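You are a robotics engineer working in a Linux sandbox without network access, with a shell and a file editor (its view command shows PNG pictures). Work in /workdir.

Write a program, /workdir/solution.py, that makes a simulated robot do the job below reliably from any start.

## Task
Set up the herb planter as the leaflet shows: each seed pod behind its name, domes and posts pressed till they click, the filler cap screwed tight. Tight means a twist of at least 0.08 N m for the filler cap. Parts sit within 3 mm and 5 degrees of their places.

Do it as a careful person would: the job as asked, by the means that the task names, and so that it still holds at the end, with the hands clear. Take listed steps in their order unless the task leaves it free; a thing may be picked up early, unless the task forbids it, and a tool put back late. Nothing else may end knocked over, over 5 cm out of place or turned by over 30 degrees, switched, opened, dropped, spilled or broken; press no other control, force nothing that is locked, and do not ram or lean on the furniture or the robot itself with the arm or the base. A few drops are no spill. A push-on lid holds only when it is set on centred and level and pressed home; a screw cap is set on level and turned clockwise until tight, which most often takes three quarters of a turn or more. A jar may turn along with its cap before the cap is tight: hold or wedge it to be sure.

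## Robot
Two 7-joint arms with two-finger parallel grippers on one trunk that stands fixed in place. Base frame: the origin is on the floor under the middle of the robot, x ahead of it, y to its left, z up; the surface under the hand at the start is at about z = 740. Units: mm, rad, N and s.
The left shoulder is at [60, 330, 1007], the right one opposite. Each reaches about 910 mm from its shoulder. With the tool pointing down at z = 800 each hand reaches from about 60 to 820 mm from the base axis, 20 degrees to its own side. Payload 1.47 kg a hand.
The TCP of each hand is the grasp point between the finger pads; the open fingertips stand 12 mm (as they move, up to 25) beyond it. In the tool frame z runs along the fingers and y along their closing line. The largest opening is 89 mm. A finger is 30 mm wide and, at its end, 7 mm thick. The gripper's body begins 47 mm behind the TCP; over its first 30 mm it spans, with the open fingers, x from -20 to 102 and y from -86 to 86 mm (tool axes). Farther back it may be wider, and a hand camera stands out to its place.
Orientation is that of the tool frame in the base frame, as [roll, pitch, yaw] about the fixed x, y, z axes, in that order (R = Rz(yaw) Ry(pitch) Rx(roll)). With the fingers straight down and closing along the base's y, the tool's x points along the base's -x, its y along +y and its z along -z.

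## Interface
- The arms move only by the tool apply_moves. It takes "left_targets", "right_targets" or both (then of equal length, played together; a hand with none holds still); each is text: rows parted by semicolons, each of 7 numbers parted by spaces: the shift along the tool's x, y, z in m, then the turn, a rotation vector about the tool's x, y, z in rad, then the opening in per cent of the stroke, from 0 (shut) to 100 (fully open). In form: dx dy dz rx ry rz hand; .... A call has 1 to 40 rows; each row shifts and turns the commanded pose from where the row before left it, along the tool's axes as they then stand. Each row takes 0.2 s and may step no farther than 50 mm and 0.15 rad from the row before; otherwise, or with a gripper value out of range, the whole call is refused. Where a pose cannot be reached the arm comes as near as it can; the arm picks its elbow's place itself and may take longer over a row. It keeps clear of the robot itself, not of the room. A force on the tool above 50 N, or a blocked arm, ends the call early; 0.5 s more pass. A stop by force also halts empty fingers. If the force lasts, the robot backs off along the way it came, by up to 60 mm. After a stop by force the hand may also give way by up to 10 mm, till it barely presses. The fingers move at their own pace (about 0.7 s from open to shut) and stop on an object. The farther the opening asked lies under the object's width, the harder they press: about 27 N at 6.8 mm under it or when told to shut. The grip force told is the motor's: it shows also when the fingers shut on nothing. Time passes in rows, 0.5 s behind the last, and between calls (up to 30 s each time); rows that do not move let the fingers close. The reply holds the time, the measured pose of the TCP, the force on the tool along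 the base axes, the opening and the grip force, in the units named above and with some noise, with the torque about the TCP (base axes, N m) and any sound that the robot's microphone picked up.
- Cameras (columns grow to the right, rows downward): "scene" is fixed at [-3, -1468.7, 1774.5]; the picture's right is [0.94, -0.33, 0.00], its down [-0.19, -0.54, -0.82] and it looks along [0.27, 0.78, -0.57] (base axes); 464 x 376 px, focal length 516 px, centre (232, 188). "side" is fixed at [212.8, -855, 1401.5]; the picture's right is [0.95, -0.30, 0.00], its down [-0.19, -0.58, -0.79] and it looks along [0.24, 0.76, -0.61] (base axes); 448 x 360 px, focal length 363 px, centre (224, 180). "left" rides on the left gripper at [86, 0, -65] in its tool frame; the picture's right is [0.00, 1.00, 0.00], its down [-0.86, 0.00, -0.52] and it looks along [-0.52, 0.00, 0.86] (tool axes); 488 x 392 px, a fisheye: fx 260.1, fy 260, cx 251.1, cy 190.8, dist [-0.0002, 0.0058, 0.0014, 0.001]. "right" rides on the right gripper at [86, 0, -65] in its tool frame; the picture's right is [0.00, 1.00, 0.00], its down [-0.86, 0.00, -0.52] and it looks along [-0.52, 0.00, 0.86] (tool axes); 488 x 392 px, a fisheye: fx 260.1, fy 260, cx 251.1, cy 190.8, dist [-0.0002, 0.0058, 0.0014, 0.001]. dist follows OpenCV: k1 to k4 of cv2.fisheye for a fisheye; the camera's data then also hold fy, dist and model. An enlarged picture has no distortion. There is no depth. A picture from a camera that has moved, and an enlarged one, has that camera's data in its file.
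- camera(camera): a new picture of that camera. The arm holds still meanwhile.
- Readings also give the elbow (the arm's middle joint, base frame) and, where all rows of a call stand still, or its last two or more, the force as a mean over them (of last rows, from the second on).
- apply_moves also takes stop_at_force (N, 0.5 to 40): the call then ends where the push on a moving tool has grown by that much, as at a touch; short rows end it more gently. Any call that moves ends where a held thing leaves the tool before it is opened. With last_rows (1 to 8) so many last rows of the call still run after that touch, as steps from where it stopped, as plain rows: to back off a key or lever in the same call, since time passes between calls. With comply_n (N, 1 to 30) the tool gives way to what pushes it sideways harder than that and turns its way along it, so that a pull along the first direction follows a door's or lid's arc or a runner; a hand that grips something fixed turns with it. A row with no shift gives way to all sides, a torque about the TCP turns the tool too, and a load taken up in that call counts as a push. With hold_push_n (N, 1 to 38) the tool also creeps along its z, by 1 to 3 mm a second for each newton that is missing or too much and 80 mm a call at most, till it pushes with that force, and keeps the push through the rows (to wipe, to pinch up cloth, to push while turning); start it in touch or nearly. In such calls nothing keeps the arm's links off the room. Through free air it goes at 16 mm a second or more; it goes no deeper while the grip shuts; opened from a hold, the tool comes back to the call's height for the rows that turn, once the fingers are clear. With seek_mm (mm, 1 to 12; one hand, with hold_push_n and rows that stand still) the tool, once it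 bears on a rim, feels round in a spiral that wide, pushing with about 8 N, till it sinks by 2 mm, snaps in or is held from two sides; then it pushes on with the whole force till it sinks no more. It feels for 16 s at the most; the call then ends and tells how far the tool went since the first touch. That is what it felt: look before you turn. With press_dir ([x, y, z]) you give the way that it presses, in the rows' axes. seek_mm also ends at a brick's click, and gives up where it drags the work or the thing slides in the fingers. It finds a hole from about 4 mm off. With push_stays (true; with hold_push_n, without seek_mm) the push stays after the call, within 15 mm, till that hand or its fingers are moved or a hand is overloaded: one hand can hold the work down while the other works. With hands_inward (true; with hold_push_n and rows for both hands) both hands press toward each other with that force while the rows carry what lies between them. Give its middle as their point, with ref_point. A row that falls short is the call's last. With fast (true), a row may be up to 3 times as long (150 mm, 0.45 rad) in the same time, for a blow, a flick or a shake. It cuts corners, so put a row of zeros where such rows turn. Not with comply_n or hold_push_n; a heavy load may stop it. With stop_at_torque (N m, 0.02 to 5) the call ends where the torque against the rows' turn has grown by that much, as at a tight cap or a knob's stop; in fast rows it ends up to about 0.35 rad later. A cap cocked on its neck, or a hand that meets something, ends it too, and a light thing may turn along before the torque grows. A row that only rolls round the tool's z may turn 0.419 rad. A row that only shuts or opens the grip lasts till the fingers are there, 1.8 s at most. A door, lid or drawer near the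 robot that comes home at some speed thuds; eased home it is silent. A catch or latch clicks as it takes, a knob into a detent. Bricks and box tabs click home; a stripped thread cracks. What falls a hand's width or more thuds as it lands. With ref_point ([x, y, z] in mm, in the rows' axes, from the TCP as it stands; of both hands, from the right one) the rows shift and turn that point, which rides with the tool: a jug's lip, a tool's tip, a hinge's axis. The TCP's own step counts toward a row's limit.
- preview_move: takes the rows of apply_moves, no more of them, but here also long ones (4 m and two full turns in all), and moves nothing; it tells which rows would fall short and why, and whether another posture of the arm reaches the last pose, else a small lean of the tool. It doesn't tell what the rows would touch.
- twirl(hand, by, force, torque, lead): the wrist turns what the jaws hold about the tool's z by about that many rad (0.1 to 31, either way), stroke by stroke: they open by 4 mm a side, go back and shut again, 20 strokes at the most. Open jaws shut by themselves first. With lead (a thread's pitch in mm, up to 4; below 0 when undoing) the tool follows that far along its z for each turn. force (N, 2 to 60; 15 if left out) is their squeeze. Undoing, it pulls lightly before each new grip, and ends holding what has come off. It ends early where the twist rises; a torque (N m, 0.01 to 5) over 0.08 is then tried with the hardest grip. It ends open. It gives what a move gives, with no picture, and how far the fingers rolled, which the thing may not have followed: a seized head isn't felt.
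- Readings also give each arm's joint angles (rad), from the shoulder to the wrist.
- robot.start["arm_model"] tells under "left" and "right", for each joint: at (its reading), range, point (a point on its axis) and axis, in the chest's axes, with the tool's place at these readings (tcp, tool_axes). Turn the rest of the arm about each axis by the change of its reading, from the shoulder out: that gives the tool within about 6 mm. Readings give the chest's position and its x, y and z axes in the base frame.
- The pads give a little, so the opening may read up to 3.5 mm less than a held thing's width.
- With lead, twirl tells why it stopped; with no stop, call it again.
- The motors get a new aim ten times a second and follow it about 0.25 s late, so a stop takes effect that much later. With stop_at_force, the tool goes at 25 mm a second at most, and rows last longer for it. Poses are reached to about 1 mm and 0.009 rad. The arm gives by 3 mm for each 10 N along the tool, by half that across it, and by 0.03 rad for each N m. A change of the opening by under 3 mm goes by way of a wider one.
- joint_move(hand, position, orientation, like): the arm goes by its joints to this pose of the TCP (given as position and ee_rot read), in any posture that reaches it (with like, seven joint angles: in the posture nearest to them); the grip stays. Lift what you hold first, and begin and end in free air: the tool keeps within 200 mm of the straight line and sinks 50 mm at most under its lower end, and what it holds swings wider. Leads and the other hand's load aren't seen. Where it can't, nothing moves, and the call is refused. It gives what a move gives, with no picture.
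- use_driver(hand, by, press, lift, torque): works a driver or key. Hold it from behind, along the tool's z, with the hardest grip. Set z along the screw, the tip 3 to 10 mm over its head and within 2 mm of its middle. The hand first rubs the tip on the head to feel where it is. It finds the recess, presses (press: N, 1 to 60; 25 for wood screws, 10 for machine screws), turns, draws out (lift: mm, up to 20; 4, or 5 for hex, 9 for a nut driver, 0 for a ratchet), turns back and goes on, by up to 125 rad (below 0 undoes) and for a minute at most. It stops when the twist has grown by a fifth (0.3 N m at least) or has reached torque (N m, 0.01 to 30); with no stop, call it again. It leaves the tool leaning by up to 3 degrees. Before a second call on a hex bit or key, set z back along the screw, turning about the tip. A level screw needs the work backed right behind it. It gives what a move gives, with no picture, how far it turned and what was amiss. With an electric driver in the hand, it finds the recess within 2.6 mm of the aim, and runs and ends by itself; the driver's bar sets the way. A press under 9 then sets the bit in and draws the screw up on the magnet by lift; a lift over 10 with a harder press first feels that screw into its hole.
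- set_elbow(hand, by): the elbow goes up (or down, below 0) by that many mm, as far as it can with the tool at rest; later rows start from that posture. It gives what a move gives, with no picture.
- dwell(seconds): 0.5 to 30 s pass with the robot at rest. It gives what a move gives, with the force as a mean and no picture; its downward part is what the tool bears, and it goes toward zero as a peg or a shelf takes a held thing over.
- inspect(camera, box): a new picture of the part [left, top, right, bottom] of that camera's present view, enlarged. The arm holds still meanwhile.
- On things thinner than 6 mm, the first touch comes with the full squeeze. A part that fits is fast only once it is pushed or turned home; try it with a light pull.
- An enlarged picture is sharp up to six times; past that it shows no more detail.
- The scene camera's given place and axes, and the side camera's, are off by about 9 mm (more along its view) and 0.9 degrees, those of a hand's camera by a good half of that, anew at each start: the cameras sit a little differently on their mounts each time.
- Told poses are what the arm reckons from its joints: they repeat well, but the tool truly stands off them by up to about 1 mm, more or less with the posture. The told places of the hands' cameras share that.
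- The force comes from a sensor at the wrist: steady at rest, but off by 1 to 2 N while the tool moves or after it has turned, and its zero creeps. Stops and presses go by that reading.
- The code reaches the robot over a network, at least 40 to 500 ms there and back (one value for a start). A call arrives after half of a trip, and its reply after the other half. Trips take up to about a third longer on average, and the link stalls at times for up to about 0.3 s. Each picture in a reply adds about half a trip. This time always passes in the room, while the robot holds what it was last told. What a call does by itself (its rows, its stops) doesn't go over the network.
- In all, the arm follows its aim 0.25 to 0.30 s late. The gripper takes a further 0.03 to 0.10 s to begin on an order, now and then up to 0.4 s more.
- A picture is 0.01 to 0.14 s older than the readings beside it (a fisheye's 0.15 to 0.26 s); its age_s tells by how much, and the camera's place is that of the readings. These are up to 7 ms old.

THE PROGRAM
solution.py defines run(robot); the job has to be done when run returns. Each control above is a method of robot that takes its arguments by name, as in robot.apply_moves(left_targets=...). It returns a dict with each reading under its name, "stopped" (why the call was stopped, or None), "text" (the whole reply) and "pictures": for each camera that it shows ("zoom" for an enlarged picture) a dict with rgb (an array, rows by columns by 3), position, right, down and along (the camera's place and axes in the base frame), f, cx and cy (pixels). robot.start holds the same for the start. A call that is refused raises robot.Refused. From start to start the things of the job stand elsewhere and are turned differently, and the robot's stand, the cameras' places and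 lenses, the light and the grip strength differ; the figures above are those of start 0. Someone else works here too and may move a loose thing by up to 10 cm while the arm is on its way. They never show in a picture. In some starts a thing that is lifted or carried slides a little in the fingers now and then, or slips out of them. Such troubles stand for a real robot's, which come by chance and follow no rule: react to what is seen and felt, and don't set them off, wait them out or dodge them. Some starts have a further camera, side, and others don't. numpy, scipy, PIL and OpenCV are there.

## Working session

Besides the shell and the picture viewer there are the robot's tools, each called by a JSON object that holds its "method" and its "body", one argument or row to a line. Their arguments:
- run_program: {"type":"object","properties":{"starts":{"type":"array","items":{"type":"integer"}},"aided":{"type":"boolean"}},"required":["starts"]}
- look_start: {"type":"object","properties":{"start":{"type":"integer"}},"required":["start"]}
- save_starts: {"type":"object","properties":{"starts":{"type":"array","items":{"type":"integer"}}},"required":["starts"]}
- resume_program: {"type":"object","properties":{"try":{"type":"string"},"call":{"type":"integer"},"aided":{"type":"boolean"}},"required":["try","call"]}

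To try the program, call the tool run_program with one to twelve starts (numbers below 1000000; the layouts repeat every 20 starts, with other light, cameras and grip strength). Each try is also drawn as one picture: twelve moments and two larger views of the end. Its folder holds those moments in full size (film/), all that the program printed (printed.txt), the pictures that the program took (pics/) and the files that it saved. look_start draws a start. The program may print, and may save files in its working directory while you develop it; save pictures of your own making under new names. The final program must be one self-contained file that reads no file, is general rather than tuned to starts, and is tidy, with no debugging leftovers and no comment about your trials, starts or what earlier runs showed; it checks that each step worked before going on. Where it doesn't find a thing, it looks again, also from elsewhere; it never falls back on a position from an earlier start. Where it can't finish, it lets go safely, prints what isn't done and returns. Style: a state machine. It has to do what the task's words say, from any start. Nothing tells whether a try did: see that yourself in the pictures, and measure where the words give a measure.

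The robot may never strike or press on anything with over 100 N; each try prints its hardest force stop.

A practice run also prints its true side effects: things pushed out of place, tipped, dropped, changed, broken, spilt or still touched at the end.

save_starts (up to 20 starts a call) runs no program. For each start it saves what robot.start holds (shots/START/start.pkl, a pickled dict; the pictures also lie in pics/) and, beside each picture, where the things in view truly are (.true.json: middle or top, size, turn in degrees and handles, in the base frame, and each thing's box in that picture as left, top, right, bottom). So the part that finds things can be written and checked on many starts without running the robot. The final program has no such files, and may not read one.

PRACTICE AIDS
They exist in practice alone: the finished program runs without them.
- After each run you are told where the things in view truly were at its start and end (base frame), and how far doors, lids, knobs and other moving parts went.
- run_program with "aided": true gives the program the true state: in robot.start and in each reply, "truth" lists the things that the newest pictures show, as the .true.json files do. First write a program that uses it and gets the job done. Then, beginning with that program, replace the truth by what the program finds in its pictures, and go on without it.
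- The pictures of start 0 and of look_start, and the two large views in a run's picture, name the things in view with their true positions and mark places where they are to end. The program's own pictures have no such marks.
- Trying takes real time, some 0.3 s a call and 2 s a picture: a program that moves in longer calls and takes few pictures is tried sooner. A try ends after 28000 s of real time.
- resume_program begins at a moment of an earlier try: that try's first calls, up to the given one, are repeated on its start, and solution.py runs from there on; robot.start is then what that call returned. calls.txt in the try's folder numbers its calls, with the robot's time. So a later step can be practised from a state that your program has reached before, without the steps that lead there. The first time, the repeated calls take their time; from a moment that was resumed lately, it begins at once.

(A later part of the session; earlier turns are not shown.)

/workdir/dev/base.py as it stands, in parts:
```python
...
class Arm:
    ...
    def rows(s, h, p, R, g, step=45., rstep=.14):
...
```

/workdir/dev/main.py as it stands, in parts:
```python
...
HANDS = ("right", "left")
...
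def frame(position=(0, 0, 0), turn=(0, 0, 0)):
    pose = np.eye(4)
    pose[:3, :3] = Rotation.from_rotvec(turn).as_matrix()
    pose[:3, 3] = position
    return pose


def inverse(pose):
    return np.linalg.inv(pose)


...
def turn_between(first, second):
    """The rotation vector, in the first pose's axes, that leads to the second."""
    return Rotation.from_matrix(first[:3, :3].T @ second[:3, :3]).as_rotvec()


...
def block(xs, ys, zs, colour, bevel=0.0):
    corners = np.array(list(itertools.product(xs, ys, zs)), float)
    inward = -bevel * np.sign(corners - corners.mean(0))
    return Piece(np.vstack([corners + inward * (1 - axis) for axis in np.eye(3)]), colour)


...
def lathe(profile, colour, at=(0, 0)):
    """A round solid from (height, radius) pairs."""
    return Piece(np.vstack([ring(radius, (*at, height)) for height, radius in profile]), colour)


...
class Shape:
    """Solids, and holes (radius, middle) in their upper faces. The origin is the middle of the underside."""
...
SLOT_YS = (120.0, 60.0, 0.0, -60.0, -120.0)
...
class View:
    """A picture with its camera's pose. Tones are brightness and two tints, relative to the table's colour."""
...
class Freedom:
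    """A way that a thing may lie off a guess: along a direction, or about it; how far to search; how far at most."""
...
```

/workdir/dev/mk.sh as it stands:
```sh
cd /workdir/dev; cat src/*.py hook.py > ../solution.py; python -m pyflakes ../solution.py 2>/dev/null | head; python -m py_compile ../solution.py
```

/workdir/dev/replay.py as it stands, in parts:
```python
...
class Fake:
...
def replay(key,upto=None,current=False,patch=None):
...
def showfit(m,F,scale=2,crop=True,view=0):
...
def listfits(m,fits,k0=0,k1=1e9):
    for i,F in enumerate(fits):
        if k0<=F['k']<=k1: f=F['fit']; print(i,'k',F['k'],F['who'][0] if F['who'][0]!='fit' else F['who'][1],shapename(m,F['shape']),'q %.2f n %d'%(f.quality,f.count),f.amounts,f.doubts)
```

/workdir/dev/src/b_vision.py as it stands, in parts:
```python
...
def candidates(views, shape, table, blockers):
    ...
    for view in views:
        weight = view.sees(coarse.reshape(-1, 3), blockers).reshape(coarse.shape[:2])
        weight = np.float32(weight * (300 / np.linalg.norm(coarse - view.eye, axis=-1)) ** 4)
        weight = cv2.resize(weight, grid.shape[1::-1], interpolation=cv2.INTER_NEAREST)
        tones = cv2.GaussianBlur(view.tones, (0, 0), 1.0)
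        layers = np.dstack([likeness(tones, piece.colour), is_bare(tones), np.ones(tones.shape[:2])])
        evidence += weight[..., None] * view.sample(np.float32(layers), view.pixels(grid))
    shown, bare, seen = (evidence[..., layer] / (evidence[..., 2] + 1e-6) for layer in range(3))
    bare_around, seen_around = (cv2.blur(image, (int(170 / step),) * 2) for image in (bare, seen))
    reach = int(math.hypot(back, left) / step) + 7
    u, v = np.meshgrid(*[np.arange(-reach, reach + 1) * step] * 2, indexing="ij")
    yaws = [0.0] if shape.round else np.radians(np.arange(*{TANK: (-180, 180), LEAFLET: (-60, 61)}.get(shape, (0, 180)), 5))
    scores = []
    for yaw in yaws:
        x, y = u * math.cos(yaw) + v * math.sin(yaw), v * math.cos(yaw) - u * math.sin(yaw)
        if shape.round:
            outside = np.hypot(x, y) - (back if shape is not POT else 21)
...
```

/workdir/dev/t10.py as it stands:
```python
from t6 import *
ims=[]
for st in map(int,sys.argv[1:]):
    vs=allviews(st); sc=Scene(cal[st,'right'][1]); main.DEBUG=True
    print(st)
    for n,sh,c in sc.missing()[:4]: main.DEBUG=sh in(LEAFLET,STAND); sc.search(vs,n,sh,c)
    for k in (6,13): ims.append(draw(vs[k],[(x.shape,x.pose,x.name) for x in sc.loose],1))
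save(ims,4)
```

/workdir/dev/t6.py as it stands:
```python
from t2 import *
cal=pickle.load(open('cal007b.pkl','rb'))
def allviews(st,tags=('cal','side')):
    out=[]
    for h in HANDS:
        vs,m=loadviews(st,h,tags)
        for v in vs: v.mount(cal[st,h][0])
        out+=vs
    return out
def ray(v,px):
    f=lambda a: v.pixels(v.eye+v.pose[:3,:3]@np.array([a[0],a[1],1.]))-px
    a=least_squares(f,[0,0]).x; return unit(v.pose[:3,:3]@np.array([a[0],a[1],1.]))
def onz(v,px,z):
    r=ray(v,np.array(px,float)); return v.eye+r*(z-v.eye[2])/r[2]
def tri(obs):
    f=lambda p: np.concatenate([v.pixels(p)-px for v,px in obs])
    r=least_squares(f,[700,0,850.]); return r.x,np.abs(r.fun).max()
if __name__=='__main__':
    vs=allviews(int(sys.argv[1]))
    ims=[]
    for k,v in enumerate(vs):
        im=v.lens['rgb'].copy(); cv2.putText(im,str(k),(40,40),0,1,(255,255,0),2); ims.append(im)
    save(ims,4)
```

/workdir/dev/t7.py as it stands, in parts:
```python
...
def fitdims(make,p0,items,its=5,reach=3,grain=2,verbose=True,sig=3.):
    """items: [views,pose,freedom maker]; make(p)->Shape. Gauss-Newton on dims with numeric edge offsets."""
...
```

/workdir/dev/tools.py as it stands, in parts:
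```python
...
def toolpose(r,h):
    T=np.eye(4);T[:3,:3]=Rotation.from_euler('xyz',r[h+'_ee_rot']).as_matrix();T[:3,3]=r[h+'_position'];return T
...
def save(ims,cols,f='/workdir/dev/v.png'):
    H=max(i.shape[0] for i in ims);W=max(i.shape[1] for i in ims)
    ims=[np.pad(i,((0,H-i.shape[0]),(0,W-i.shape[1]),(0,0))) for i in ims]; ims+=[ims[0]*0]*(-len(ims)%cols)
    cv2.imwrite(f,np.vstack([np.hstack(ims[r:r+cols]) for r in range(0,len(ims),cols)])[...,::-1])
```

View /workdir/dev/v.png

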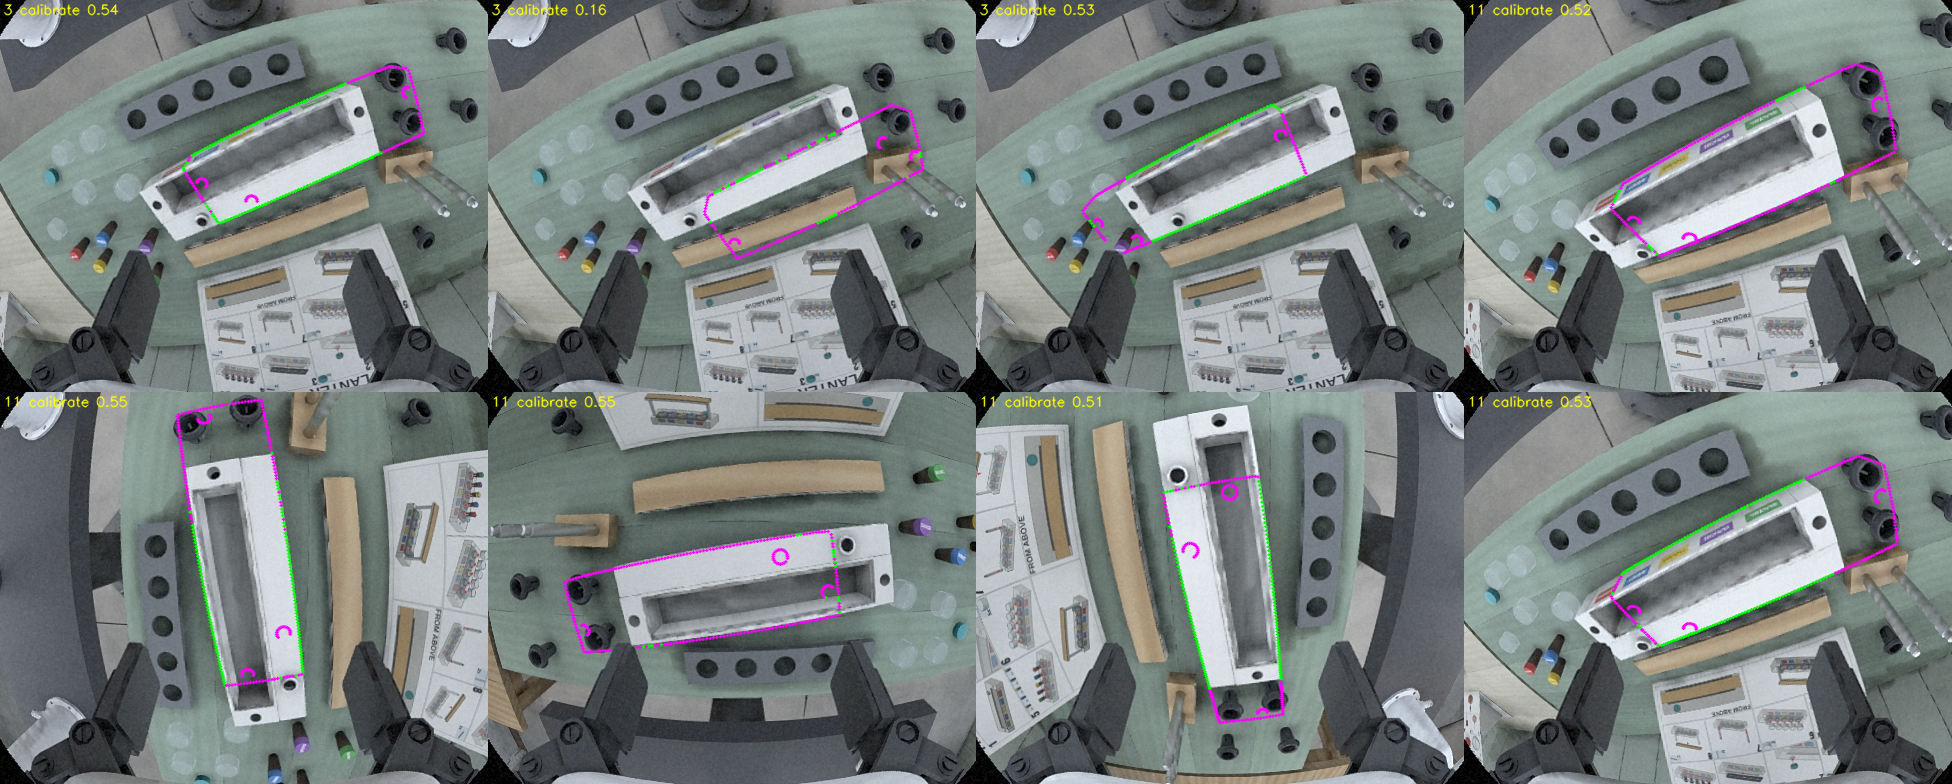

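```bash
cd /workdir/dev; sed -i 's|(int(170 / step),) \* 2|(int((130 + 2 * left) / step),) * 2|' src/b_vision.py; sh mk.sh; timeout 570 python t10.py 0 4 9 >/dev/null; cat > r1.py <<'EOF'
from replay import *
m,R,P,fits,views=replay('008_start0',4,current=True)
listfits(m,fits,0,4)
EOF
python r1.py
```

```text
calibrate (start): the arm did not get there
0 k 3 calibrate TANK q 0.99 n 241 [ 2.27 -2.23 -0.01  1.04] [0.36 0.4  0.   0.69]
1 k 3 calibrate TANK q 0.22 n 247 [19.23  3.09  0.03  1.12] [0.98 0.93 0.01 1.8 ]
2 k 3 calibrate TANK q 0.56 n 242 [ 1.35  2.73 -0.01 -0.72] [0.66 2.03 0.   1.43]
```

{"method": "run_program", "body": {
  "starts": [0]
}}

```text
start 0: the program ran to its end; ended at 286 s after 129 calls; force stops 0; side effects: herbs deck is still touched; herbs pot1 is still touched; picture: runs/009_start0/film.png
truly, at the start (base frame, mm): planter tank middle [476.0, -35.0, 775.0], turned -81.0 degrees; planting deck middle [340.0, -79.0, 748.0], turned -89.0 degrees; net pot middle [347.0, 351.0, 767.0], turned -176.0 degrees; basil seed pod middle [646.0, -313.0, 772.0], turned -74.0 degrees; net pot middle [473.0, 366.0, 767.0], turned -14.0 degrees; sage seed pod middle [559.0, -279.0, 772.0], turned -101.0 degrees; net pot middle [392.0, 207.0, 767.0], turned 179.0 degrees; thyme seed pod middle [580.0, -422.0, 772.0], turned -99.0 degrees; net pot middle [739.0, 267.0, 767.0], turned 35.0 degrees; mint seed pod middle [518.0, -364.0, 772.0], turned -112.0 degrees; net pot middle [468.0, 228.0, 767.0], turned -25.0 degrees; chives seed pod middle [538.0, -468.0, 772.0], turned -92.0 degrees; lamp bar middle [616.0, -44.0, 750.0], turned -84.0 degrees; grow dome middle [341.0, -300.0, 755.0], turned -100.0 degrees; grow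 dome middle [337.0, -383.0, 755.0], turned -96.0 degrees; grow dome middle [482.0, -527.0, 755.0], turned -74.0 degrees
truly, at the end (base frame, mm): planter tank middle [474.0, -36.0, 775.0], turned -82.0 degrees; planting deck middle [454.0, -40.0, 802.0], turned -81.0 degrees; net pot middle [347.0, 351.0, 767.0], turned -176.0 degrees; basil seed pod middle [646.0, -313.0, 772.0], turned -74.0 degrees; net pot middle [454.0, -38.0, 803.0], turned -66.0 degrees; sage seed pod middle [559.0, -279.0, 772.0], turned -101.0 degrees; net pot middle [445.0, 20.0, 795.0], turned 155.0 degrees; thyme seed pod middle [580.0, -422.0, 772.0], turned -99.0 degrees; net pot middle [739.0, 267.0, 767.0], turned 35.0 degrees; mint seed pod middle [518.0, -364.0, 772.0], turned -112.0 degrees; net pot middle [437.0, 79.0, 795.0], turned -46.0 degrees; chives seed pod middle [538.0, -468.0, 772.0], turned -92.0 degrees; lamp bar middle [616.0, -44.0, 750.0], turned -84.0 degrees; grow dome middle [341.0, -300.0, 755.0], turned -100.0 degrees; grow dome middle [337.0, -383.0, 755.0], turned -96.0 degrees; grow dome middle [482.0, -527.0, 755.0], turned -74.0 degrees
cap on stopped in row 8 (right hand): the force on the tool changed by as much as was asked; the commanded pose now lies on the row's line, as far along as the tool got 5.5 [0.  0.  0.1]
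twirl -0.3 None ['time: 149.0', 'fingers rolled: 12.008', 'strokes: 5']
check filler cap 0.78 [-0.2 -0.1  1.6]
lower stopped in row 6 (left hand): the force on the tool changed by as much as was asked; the commanded pose now lies on the row's line, as far along as the tool got 1.7 [-0.4  1.5  0.3]
check deck 0.86 [ 0.4 -0.2  2. ]
lower stopped in row 14 (left hand): the force on the tool changed by as much as was asked; the commanded pose now lies on the row's line, as far along as the tool got 10.0 [-0.4  0.3 -0.2]
check net pot 0.84 [0.1 0.2 1.7]
lower stopped in row 14 (left hand): the force on the tool changed by as much as was asked; the commanded pose now lies on the row's line, as far along as the tool got 9.8 [ 0.1 -0.4  0.9]
check net pot 0.78 [-0.2  0.3  1.8]
lower stopped in row 14 (left hand): the force on the tool changed by as much as was asked; the commanded pose now lies on the row's line, as far along as the tool got 11.2 [0.2 0.6 0.4]
lower (net pot): it caught on the rim
real time 335 cpu 27 calls 130
```

```bash
cd /workdir/dev; cat > calls.py <<'EOF'
from replay import *
R=Fake(sys.argv[1]); k0,k1=int(sys.argv[2]),int(sys.argv[3])
for k,(n,a,r) in enumerate(R.log):
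    if not k0<=k<=k1: continue
    if isinstance(r,str): print(k,n,'REFUSED',r); continue
    if n in('camera','inspect'): print(k,n,a); continue
    h=a.get('hand') or ('left' if 'left_targets' in a else 'right'); rows=a.get(h+'_targets','')
    extra=[l for l in r['text'].split('\n') if not l.startswith(('left','right','chest','time','stopped'))]
    print(k,n[:6],h[0],'t%.0f'%r['time'],rows.count(';')+1,{q:w for q,w in a.items() if 'targets' not in q and q!='hand'} or '',r[h+'_position'],r[h+'_ee_rot'],'w',r[h+'_gripper_width'],'g',r[h+'_grasp_force'],'F',r[h+'_ft_force'],'Tz',r[h+'_wrist_torque'][2],(r['stopped'] or '')[:75],extra or '')
EOF
python calls.py 009_start0 27 62; cat > r1.py <<'EOF'
from replay import *
m,R,P,fits,views=replay(sys.argv[1])
k0,k1=int(sys.argv[2]),int(sys.argv[3])
listfits(m,fits,k0,k1)
ims=[showfit(m,F,3) for F in fits if k0<=F['k']<=k1]
ims=[cv2.resize(i,None,fx=min(1,390/max(i.shape[:2])),fy=min(1,390/max(i.shape[:2])),interpolation=cv2.INTER_AREA) for i in ims]
save(ims,5)
EOF
python r1.py 009_start0 31 100 | grep ' k '
```

```text
27 apply_ l t60 13  [414.5, 314.0, 1046.8] [-3.138, -0.457, -1.574] w 88.8 g 0.1 F [-1.4, 2.3, -0.4] Tz 0.08  
28 camera {'camera': 'left'}
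29 apply_ l t80 10  [330.9, 580.5, 1079.5] [3.141, 0.002, -0.946] w 88.8 g 0.0 F [-2.4, 1.4, -1.7] Tz -0.03  
30 apply_ r t83 11  [366.2, -453.1, 821.3] [3.142, 0.002, -0.267] w 47.4 g 0.1 F [0.4, 0.0, 1.7] Tz -0.02  
31 camera {'camera': 'right'}
32 apply_ r t84 3  [367.7, -453.4, 781.4] [-3.141, 0.002, -0.256] w 47.4 g 0.1 F [0.5, 0.6, 1.7] Tz -0.02  
33 apply_ r t86 2  [367.7, -453.4, 781.6] [-3.141, 0.002, -0.267] w 47.4 g 0.0 F [0.5, 0.6, 1.7] Tz -0.02  
34 apply_ r t87 2  [367.0, -452.0, 781.4] [-3.141, 0.002, -0.257] w 47.4 g 0.1 F [0.5, 0.5, 1.6] Tz -0.02  
35 apply_ r t89 5 {'stop_at_force': 5} [367.5, -453.4, 765.5] [3.141, -0.005, -0.267] w 47.4 g 0.0 F [0.1, -0.1, 0.2] Tz 0.0  
36 apply_ r t90 2  [367.9, -453.5, 766.9] [-3.141, 0.002, -0.259] w 47.4 g 0.0 F [-0.2, 0.0, 0.0] Tz 0.0  
37 apply_ r t91 2  [366.8, -453.2, 766.8] [-3.141, 0.002, -0.259] w 47.4 g 0.0 F [0.1, 0.0, -0.1] Tz 0.0  
38 apply_ r t92 2  [368.1, -452.6, 765.6] [3.142, -0.005, -0.267] w 47.4 g 0.1 F [0.1, 0.1, -0.1] Tz 0.01  
39 apply_ r t94 2  [368.2, -452.7, 765.7] [3.141, -0.007, -0.267] w 33.7 g 26.9 F [-0.1, -0.1, 0.1] Tz 0.0  
40 apply_ r t96 5  [367.4, -453.4, 791.3] [3.141, -0.007, -0.267] w 33.7 g 26.6 F [0.2, -0.1, 0.0] Tz 0.0  
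41 camera {'camera': 'right'}
42 apply_ r t100 13  [526.3, -141.7, 863.3] [-3.14, -0.002, 0.41] w 33.7 g 27.1 F [0.2, -0.3, 0.0] Tz 0.0  
43 camera {'camera': 'right'}
44 apply_ r t102 4  [526.3, -144.6, 840.1] [3.138, -0.009, 0.419] w 33.7 g 26.5 F [-0.1, 0.1, 0.0] Tz 0.0  
45 apply_ r t103 2  [525.7, -143.0, 840.3] [-3.14, -0.002, 0.41] w 33.7 g 27.3 F [0.0, -0.3, -0.1] Tz 0.01  
46 apply_ r t105 2  [526.2, -144.4, 840.4] [3.136, -0.009, 0.41] w 33.7 g 26.8 F [0.2, -0.1, 0.1] Tz 0.01  
47 apply_ r t107 12 {'stop_at_force': 4} [525.7, -143.7, 832.1] [3.141, -0.003, 0.419] w 33.7 g 27.2 F [0.0, 0.0, 0.1] Tz 0.01 stopped in row 8 (right hand): the force on the tool changed by as much as  
48 twirl r t149 1 {'by': 12, 'force': 15, 'torque': 0.13, 'lead': 3} [524.5, -144.0, 826.2] [-3.133, 0.003, -2.162] w 50.3 g 0.0 F [0.1, 0.0, -0.9] Tz 0.01  ['fingers rolled: 12.008', 'strokes: 5']
49 apply_ r t150 2  [524.5, -144.0, 826.2] [-3.133, 0.003, -2.162] w 43.7 g 0.0 F [0.0, 0.0, -0.6] Tz 0.0  
50 apply_ r t152 6  [524.8, -144.1, 881.2] [-3.133, 0.003, -2.162] w 43.7 g 0.1 F [0.1, -0.2, -0.8] Tz 0.0  
51 camera {'camera': 'right'}
52 apply_ r t159 24  [327.4, -579.3, 1078.9] [-3.137, -0.002, 0.936] w 43.7 g 0.0 F [0.0, -0.1, 0.2] Tz 0.01  
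53 apply_ l t163 19  [338.9, -79.2, 824.2] [3.14, -0.002, -1.547] w 72.2 g 0.0 F [-1.6, 1.6, -1.5] Tz -0.01  
54 camera {'camera': 'left'}
55 apply_ l t165 3  [338.9, -79.3, 779.9] [-3.138, -0.002, -1.548] w 72.2 g 0.1 F [-1.7, 1.3, -0.9] Tz -0.02  
56 apply_ l t166 2  [339.5, -77.6, 781.4] [3.136, 0.0, -1.548] w 72.2 g 0.0 F [-1.6, 1.3, -1.2] Tz -0.02  
57 apply_ l t168 2  [337.9, -78.1, 780.4] [-3.138, -0.002, -1.557] w 72.2 g 0.1 F [-1.6, 1.1, -1.3] Tz -0.02  
58 apply_ l t169 4 {'stop_at_force': 5} [339.4, -78.1, 768.3] [-3.135, 0.005, -1.548] w 72.2 g 0.0 F [0.5, 0.3, 0.4] Tz 0.01  
59 apply_ l t171 2  [338.7, -77.7, 769.7] [3.136, 0.0, -1.548] w 72.2 g 0.1 F [-0.1, 0.2, 0.5] Tz 0.01  
60 apply_ l t172 2  [339.1, -79.0, 768.5] [3.136, 0.0, -1.548] w 72.2 g 0.1 F [0.0, 0.0, 0.3] Tz 0.0  
61 apply_ l t173 2  [338.3, -77.8, 768.7] [-3.138, -0.004, -1.548] w 72.2 g 0.0 F [0.0, 0.2, 0.2] Tz 0.01  
62 apply_ l t175 2  [338.2, -77.6, 768.7] [-3.138, -0.002, -1.548] w 58.1 g 27.2 F [-0.1, 0.4, 0.2] Tz 0.01  
77 k 31 find CAP q 0.57 n 88 [0.21 0.53 0.04] [0.39 0.27 0.49]
78 k 41 measure_held CAP q 0.53 n 86 [-0.23 -0.04 -0.13  0.  ] [0.68 0.26 0.84 0.01]
79 k 43 measure_held CAP q 0.54 n 85 [ 0.1  -0.05 -0.04  0.  ] [0.67 0.24 0.82 0.01]
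80 k 43 follow_tank TANK q 0.91 n 159 [-1.12 -0.62  0.    0.57] [0.23 0.4  0.   0.34]
81 k 51 check CAP q 0.78 n 89 [-0.18 -0.14  1.63] [0.4  0.54 0.83]
82 k 54 find DECK q 0.98 n 275 [-0.01  0.9  -0.    0.35] [0.1  0.18 0.   0.27]
83 k 64 measure_held DECK q 0.82 n 281 [ 0.31  0.09 -0.05 -0.  ] [0.19 0.11 0.24 0.  ]
84 k 66 measure_held DECK q 0.92 n 281 [ 0.04 -0.02 -0.    0.  ] [0.19 0.1  0.22 0.  ]
85 k 66 follow_tank TANK q 1.00 n 38 [-0.21 -0.08 -0.01 -0.03] [0.44 1.64 0.   0.62]
86 k 73 check DECK q 0.86 n 274 [ 0.37 -0.25  2.01] [0.14 0.18 0.34]
87 k 75 find POT q 0.77 n 129 [-0.63  0.18 -0.06] [0.33 0.32 0.44]
88 k 85 measure_held POT q 0.87 n 155 [ 0.2  -0.03 -0.76  0.  ] [0.38 0.13 0.34 0.01]
89 k 87 measure_held POT q 0.72 n 158 [-0.03  0.05  0.   -0.  ] [0.45 0.15 0.4  0.01]
90 k 87 follow_tank TANK q 0.76 n 91 [ 0.14 -0.15 -0.   -0.11] [0.38 0.76 0.   0.52]
91 k 94 check POT q 0.84 n 104 [0.07 0.18 1.7 ] [0.26 0.43 0.89]
92 k 96 find POT q 0.93 n 129 [-0.44  0.1  -0.03] [0.28 0.26 0.41]
```

View /workdir/dev/v.png

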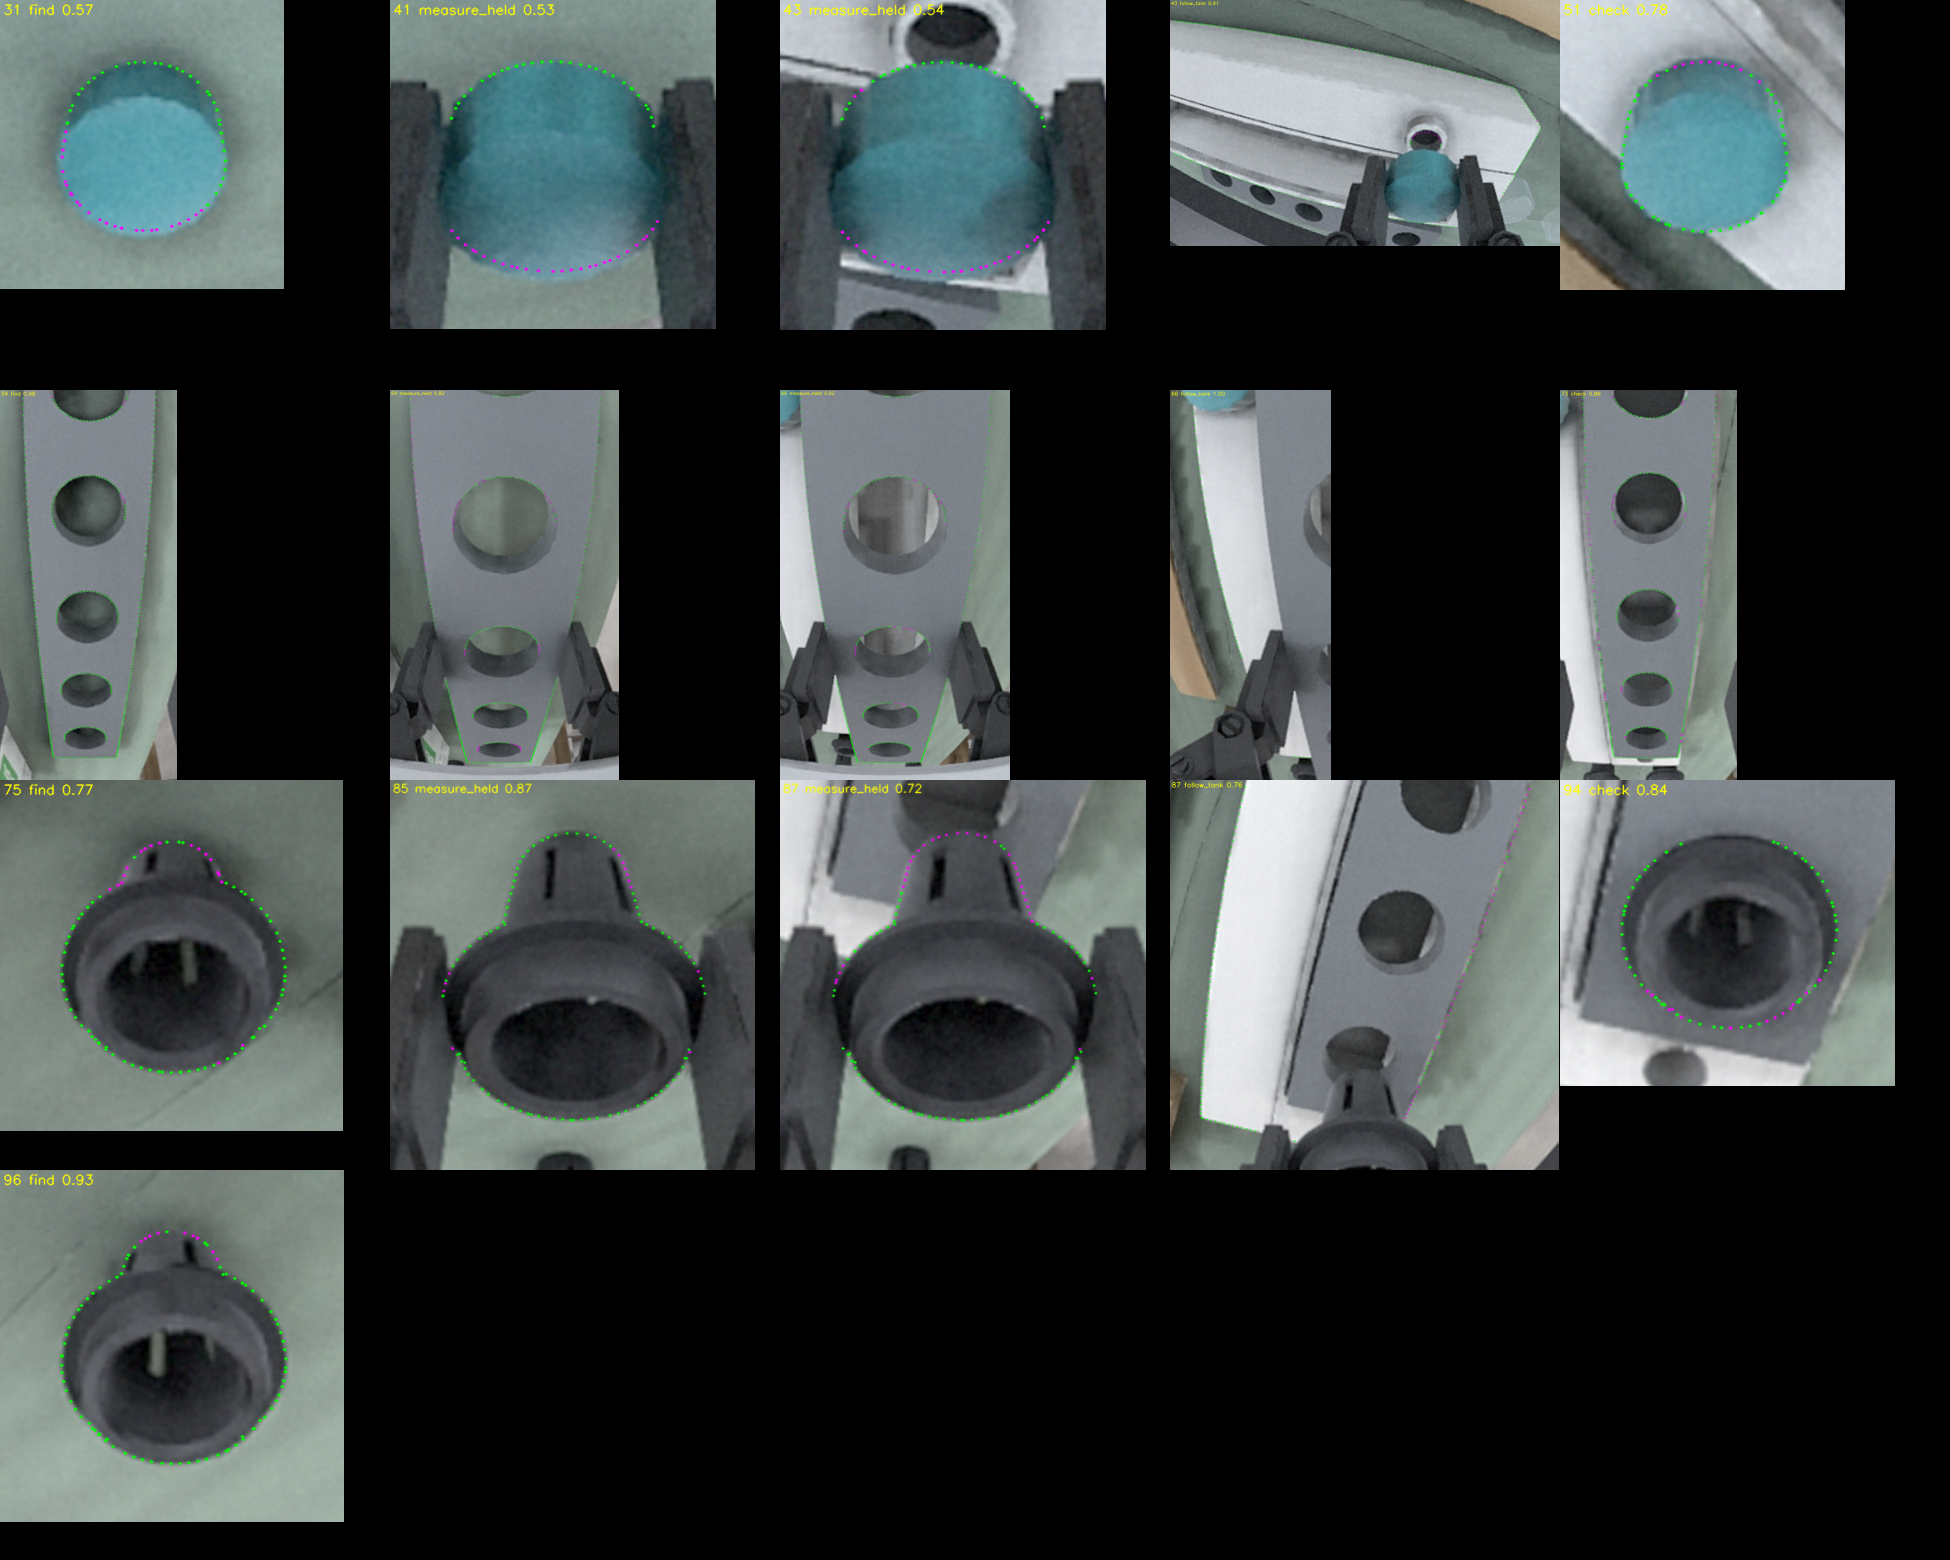

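```bash
cd /workdir/dev; cat > j.py <<'EOF'
from replay import *
R=Fake(sys.argv[1]); np.set_printoptions(precision=3,formatter={'float':lambda x:'%7.3f'%x})
cmd={h:toolpose(R.start,h) for h in HANDS}
for k,(n,a,r) in enumerate(R.log):
    if n!='apply_moves' and n!='twirl': continue
    h=a.get('hand') or ('left' if 'left_targets' in a else 'right')
    if n=='apply_moves':
      for row in a[h+'_targets'].split(';'):
        x=np.array(row.split(),float); cmd[h]=cmd[h]@frame(x[:3]*1000,x[3:6])
    T=toolpose(r,h)
    if r['stopped'] or n=='twirl': cmd[h]=T.copy()
    if int(sys.argv[2])<=k<=int(sys.argv[3]): print(k,h[0],np.array(r[h+'_joint angles']),'meas-cmd',(T[:3,3]-cmd[h][:3,3]).round(1).tolist(),(turn_between(cmd[h],T)*1000).round().tolist(),'*' if r['stopped'] else '')
EOF
python j.py 009_start0 29 86
```

```text
29 l [  0.237  -0.550  -0.737   2.070  -0.360   1.504  -1.340] meas-cmd [-0.0, 0.6, -0.7] [2.0, -3.0, 2.0] 
30 r [ -0.145  -0.199  -0.250   2.724  -0.086   0.614  -0.052] meas-cmd [-0.6, 0.1, 0.0] [-1.0, 2.0, 3.0] 
32 r [ -0.127  -0.058  -0.260   2.744  -0.035   0.456  -0.099] meas-cmd [-0.3, -0.3, 0.0] [-0.0, -0.0, -2.0] 
33 r [ -0.129  -0.058  -0.260   2.744  -0.035   0.456  -0.089] meas-cmd [-0.0, -0.7, 0.2] [0.0, -2.0, 3.0] 
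34 r [ -0.127  -0.061  -0.258   2.747  -0.037   0.454  -0.094] meas-cmd [-0.4, 0.4, 0.3] [1.0, -4.0, -2.0] 
35 r [ -0.122   0.002  -0.258   2.752   0.002   0.380  -0.117] meas-cmd [-0.4, 0.1, -0.6] [0.0, 1.0, 3.0] 
36 r [ -0.122   0.002  -0.258   2.745   0.000   0.398  -0.124] meas-cmd [0.1, -0.3, -0.1] [1.0, -1.0, 0.0] 
37 r [ -0.124  -0.002  -0.258   2.749  -0.002   0.396  -0.122] meas-cmd [-0.5, -0.5, 0.3] [2.0, -3.0, -2.0] 
38 r [ -0.122   0.002  -0.257   2.752   0.002   0.380  -0.113] meas-cmd [0.1, 0.0, -0.5] [2.0, 2.0, 3.0] 
39 r [ -0.122   0.002  -0.257   2.752   0.002   0.380  -0.113] meas-cmd [0.2, -0.1, -0.4] [1.0, 4.0, 3.0] 
40 r [ -0.133  -0.098  -0.258   2.747  -0.052   0.483  -0.077] meas-cmd [-0.7, -0.8, 0.2] [1.0, 4.0, 3.0] 
42 r [  0.255   0.236   0.134   2.065  -0.040   0.841   0.002] meas-cmd [-0.5, 0.3, -0.4] [1.0, -1.0, 3.0] 
44 r [  0.255   0.271   0.129   2.094  -0.056   0.771   0.000] meas-cmd [-0.1, -0.6, -0.4] [-2.0, 2.0, -3.0] 
45 r [  0.255   0.274   0.131   2.087  -0.047   0.782   0.005] meas-cmd [-0.3, 0.2, -0.1] [-0.0, -2.0, 0.0] 
46 r [  0.257   0.269   0.129   2.094  -0.054   0.771   0.009] meas-cmd [0.0, -0.4, 0.2] [-5.0, 0.0, 3.0] 
47 r [  0.255   0.288   0.131   2.096  -0.054   0.757   0.000] meas-cmd [0.0, 0.0, 0.0] [0.0, 0.0, 0.0] *
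48 r [  0.976   0.354  -0.616   2.101   0.288   0.759   2.342] meas-cmd [0.0, 0.0, 0.0] [0.0, 0.0, 0.0] 
49 r [  0.976   0.354  -0.616   2.101   0.288   0.759   2.342] meas-cmd [0.0, 0.0, 0.0] [0.0, 0.0, 0.0] 
50 r [  1.009   0.244  -0.658   2.058   0.185   0.890   2.410] meas-cmd [0.3, -0.1, 0.0] [0.0, 0.0, 0.0] 
52 r [  0.902  -1.098  -0.897   2.009  -0.817   1.887  -0.869] meas-cmd [-2.3, 0.6, -1.1] [5.0, 2.0, 6.0] 
53 l [  0.810   0.286   0.168   2.126  -0.066   0.733  -0.527] meas-cmd [-1.6, 1.3, -2.3] [-2.0, -1.0, 3.0] 
55 l [  0.819   0.380   0.155   2.145  -0.101   0.620  -0.503] meas-cmd [-1.6, 0.3, -2.7] [2.0, 1.0, 1.0] 
56 l [  0.812   0.377   0.159   2.142  -0.094   0.632  -0.513] meas-cmd [-1.0, 0.9, -1.6] [-4.0, 1.0, 0.0] 
57 l [  0.817   0.375   0.157   2.150  -0.103   0.618  -0.510] meas-cmd [-1.9, 1.0, -1.6] [-0.0, 3.0, 8.0] 
58 l [  0.826   0.408   0.147   2.145  -0.119   0.599  -0.489] meas-cmd [-1.3, 1.0, -2.3] [7.0, -2.0, 7.0] 
59 l [  0.813   0.403   0.157   2.147  -0.103   0.600  -0.504] meas-cmd [-1.5, 1.5, -1.6] [1.0, -2.0, 6.0] 
60 l [  0.815   0.410   0.157   2.140  -0.105   0.600  -0.503] meas-cmd [-1.2, 0.7, -2.2] [-5.0, -2.0, 5.0] 
61 l [  0.819   0.403   0.154   2.154  -0.112   0.588  -0.496] meas-cmd [-1.7, 1.1, -2.5] [-1.0, 2.0, 4.0] 
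62 l [  0.819   0.401   0.154   2.154  -0.110   0.590  -0.496] meas-cmd [-1.8, 1.3, -2.5] [-1.0, -0.0, 4.0] 
63 l [  0.808   0.346   0.166   2.147  -0.096   0.653  -0.508] meas-cmd [-1.6, 0.8, -2.0] [-1.0, -0.0, 4.0] 
65 l [  0.710   0.344   0.047   1.930  -0.024   0.857  -0.646] meas-cmd [-1.3, 0.4, -1.9] [4.0, 1.0, 7.0] 
67 l [  0.707   0.389   0.051   1.944  -0.024   0.806  -0.646] meas-cmd [-1.7, 0.3, -2.5] [1.0, -3.0, 3.0] 
68 l [  0.705   0.387   0.052   1.943  -0.026   0.808  -0.654] meas-cmd [-2.0, 0.0, -2.1] [-1.0, -6.0, 7.0] 
69 l [  0.707   0.386   0.049   1.950  -0.030   0.796  -0.644] meas-cmd [-1.1, 0.3, -1.8] [4.0, -4.0, 3.0] 
70 l [  0.703   0.405   0.052   1.950  -0.028   0.782  -0.648] meas-cmd [0.0, 0.0, 0.0] [0.0, 0.0, 0.0] *
71 l [  0.703   0.405   0.052   1.951  -0.028   0.780  -0.649] meas-cmd [0.2, 0.0, -0.1] [2.0, 0.0, 0.0] 
72 l [  0.696   0.316   0.063   1.904  -0.023   0.916  -0.651] meas-cmd [-0.2, -0.5, 0.3] [2.0, 0.0, 0.0] 
74 l [  0.407   0.009  -0.162   2.393   0.002   0.740  -0.543] meas-cmd [-0.6, -0.0, 0.6] [3.0, 1.0, 2.0] 
76 l [  0.401   0.086  -0.157   2.419   0.023   0.639  -0.559] meas-cmd [-0.1, -0.1, 0.1] [3.0, 1.0, 2.0] 
77 l [  0.401   0.080  -0.157   2.421   0.021   0.641  -0.557] meas-cmd [-0.5, 0.3, 0.9] [4.0, 1.0, 4.0] 
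78 l [  0.403   0.087  -0.157   2.417   0.023   0.639  -0.550] meas-cmd [-0.0, 0.4, 0.3] [5.0, 1.0, -4.0] 
79 l [  0.400   0.141  -0.150   2.431   0.038   0.571  -0.567] meas-cmd [-0.5, -0.2, 0.1] [4.0, 1.0, -4.0] 
80 l [  0.398   0.145  -0.150   2.428   0.038   0.572  -0.571] meas-cmd [0.3, 0.1, -0.0] [3.0, 1.0, -4.0] 
81 l [  0.400   0.141  -0.150   2.431   0.038   0.571  -0.567] meas-cmd [-0.5, -0.6, -0.0] [3.0, 1.0, -3.0] 
82 l [  0.398   0.141  -0.150   2.431   0.038   0.572  -0.571] meas-cmd [-0.7, -0.3, -0.0] [2.0, 1.0, -3.0] 
83 l [  0.398   0.141  -0.150   2.431   0.038   0.572  -0.571] meas-cmd [-0.8, -0.3, -0.0] [2.0, 1.0, -1.0] 
84 l [  0.398   0.079  -0.154   2.417   0.019   0.648  -0.557] meas-cmd [-0.5, -0.5, 0.1] [2.0, 1.0, -3.0] 
86 l [  0.555   0.030   0.035   2.232  -0.002   0.880  -0.572] meas-cmd [-0.4, -0.8, 0.3] [3.0, 1.0, -5.0] 
```

```bash
cd /workdir; sed -n 45,50p runs/009_start0/calls.txt; cat > solution.py <<'EOF'
import numpy as np
def show(tag,r):
    print(tag,'t',r['time'],r['right_position'],r['right_ee_rot'],'w',r['right_gripper_width'],'F',r['right_ft_force'],'T',r['right_wrist_torque'],r['stopped'],[l for l in r['text'].split('\n') if not l.startswith(('left','right','chest','time'))])
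def run(robot):
    for k in range(2):
        r=robot.twirl(hand='right',by=8,force=15,torque=0.13,lead=3); show('twirl',r)
        robot.inspect(camera='right',box=[170,170,330,320])
EOF
```

```text
45 103.4 s apply_moves
46 104.6 s apply_moves
47 106.9 s apply_moves
48 149.0 s twirl
49 150.4 s apply_moves
50 152.4 s apply_moves
```

{"method": "resume_program", "body": {
  "try": "009_start0",
  "call": 48
}}

```text
start 0: the program ran to its end; ended at 184 s after 4 calls; force stops 0; side effects: none; picture: runs/010_start0/film.png
truly, at the start (base frame, mm): planter tank middle [476.0, -35.0, 775.0], turned -81.0 degrees; planting deck middle [340.0, -79.0, 748.0], turned -89.0 degrees; net pot middle [347.0, 351.0, 767.0], turned -176.0 degrees; basil seed pod middle [646.0, -313.0, 772.0], turned -74.0 degrees; net pot middle [473.0, 366.0, 767.0], turned -14.0 degrees; sage seed pod middle [559.0, -279.0, 772.0], turned -101.0 degrees; net pot middle [392.0, 207.0, 767.0], turned 179.0 degrees; thyme seed pod middle [580.0, -422.0, 772.0], turned -99.0 degrees; net pot middle [739.0, 267.0, 767.0], turned 35.0 degrees; mint seed pod middle [518.0, -364.0, 772.0], turned -112.0 degrees; net pot middle [468.0, 228.0, 767.0], turned -25.0 degrees; chives seed pod middle [538.0, -468.0, 772.0], turned -92.0 degrees; lamp bar middle [616.0, -44.0, 750.0], turned -84.0 degrees; grow dome middle [341.0, -300.0, 755.0], turned -100.0 degrees; grow dome middle [337.0, -383.0, 755.0], turned -96.0 degrees; grow dome middle [482.0, -527.0, 755.0], turned -74.0 degrees
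truly, at the end (base frame, mm): planter tank middle [475.0, -36.0, 775.0], turned -82.0 degrees; planting deck middle [340.0, -79.0, 748.0], turned -89.0 degrees; net pot middle [347.0, 351.0, 767.0], turned -176.0 degrees; basil seed pod middle [646.0, -313.0, 772.0], turned -74.0 degrees; net pot middle [473.0, 366.0, 767.0], turned -14.0 degrees; sage seed pod middle [559.0, -279.0, 772.0], turned -101.0 degrees; net pot middle [392.0, 207.0, 767.0], turned 179.0 degrees; thyme seed pod middle [580.0, -422.0, 772.0], turned -99.0 degrees; net pot middle [739.0, 267.0, 767.0], turned 35.0 degrees; mint seed pod middle [518.0, -364.0, 772.0], turned -112.0 degrees; net pot middle [468.0, 228.0, 767.0], turned -25.0 degrees; chives seed pod middle [538.0, -468.0, 772.0], turned -92.0 degrees; lamp bar middle [616.0, -44.0, 750.0], turned -84.0 degrees; grow dome middle [341.0, -300.0, 755.0], turned -100.0 degrees; grow dome middle [337.0, -383.0, 755.0], turned -96.0 degrees; grow dome middle [482.0, -527.0, 755.0], turned -74.0 degrees
twirl t 161.8 [524.8, -143.9, 826.1] [-3.137, 0.005, -2.633] w 50.3 F [0.0, -0.2, -0.8] T [-0.01, 0.03, 0.01] the twist at the wrist rose to the torque asked for ['fingers rolled: 0.367', 'strokes: 2', 'stopped: the twist at the wrist rose to the torque asked for']
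twirl t 183.1 [524.9, -144.1, 826.3] [3.14, -0.005, 0.409] w 49.6 F [0.3, -0.2, 0.2] T [0.03, 0.04, 0.0] the twist at the wrist rose to the torque asked for ['fingers rolled: 0.017', 'strokes: 2', 'stopped: the twist at the wrist rose to the torque asked for']
```

```bash
cd /workdir/dev; cat > r2.py <<'EOF'
from replay import *
from t7 import fitdims
m,R,P,fits,views=replay('009_start0')
def mine(v):
    w=View(v.lens,v.tool,inverse(v.tool)@v.pose,v.width); w.tones=v.tones; return w
def items(sh,turn=None):
    out=[]
    for F in fits:
        who=F['who'][0] if F['who'][0]!='fit' else F['who'][1]
        if F['shape'] is sh and who in('find','measure_held'):
            pose=F['fit'].pose if who=='find' else F['guess']
            out.append([[mine(v) for v in F['views']],pose,(lambda q:[Freedom(X,0,3),Freedom(Y,0,3),Freedom(Z,0,.4)]+([Freedom(Z,0,.01,q[:3,3].copy())] if turn else []))])
    return out
print('cap'); fitdims(lambda p:Shape([lathe([(0,p[0]),(p[1],p[0])],'teal')]),(16.9,15.5),items(m.CAP),reach=5,its=4)
print('pot'); fitdims(lambda p:Shape([lathe([(0,p[0]-1.2),(1.5,p[0]),(p[2],p[1])],'black'),lathe([(p[2],p[3]),(p[2]+3,p[3])],'black'),lathe([(p[2]+3,p[4]),(p[5]-1.5,p[4]),(p[5],p[4]-1.5)],'black')]),(12.5,16.3,42,23.5,19.5,53.5),items(m.POT),its=4,sig=1.)
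print('deck'); fitdims(lambda p:Shape([block((-p[0],p[0]),(-p[1],p[1]),(0,16),'slate')],[(p[2],(0,y,16)) for y in SLOT_YS]),(29,154,17.3),items(m.DECK,1),its=3)
EOF
python r2.py | tail -18; ls ../runs/010_start0/pics
```

```text
lower (net pot): it caught on the rim
cap
[16.54 15.01] q 0.94
[17.02 15.45] q 0.71
[16.7  15.06] q 0.92
[16.52 15.09] q 0.86
sd [0.98 0.88]
pot
[11.82 16.71 42.38 23.03 19.01 54.04] q 0.83
[11.4  16.77 42.78 22.84 18.78 54.47] q 0.74
[11.16 16.85 42.87 22.7  18.65 54.57] q 0.72
[10.99 16.86 42.81 22.55 18.53 54.5 ] q 0.67
sd [0.15 0.17 0.24 0.14 0.15 0.28]
deck
[ 28.93 154.19  17.28] q 0.91
[ 28.93 154.15  17.28] q 0.91
[ 28.93 154.14  17.28] q 0.92
sd [0.03 0.36 0.03]
066_zoom.json
066_zoom.png
069_zoom.json
069_zoom.png
```

```bash
cd /workdir/dev; python - <<'EOF'
import cv2,glob,numpy as np
f=sorted(glob.glob('../runs/010_start0/pics/*zoom*.png'))
ims=[cv2.imread(x) for x in f]; cv2.imwrite('v2.png',np.hstack(ims)); print(f,[i.shape for i in ims])
EOF
```

```text
['../runs/010_start0/pics/066_zoom.png', '../runs/010_start0/pics/069_zoom.png'] [(488, 488, 3), (488, 488, 3)]
```

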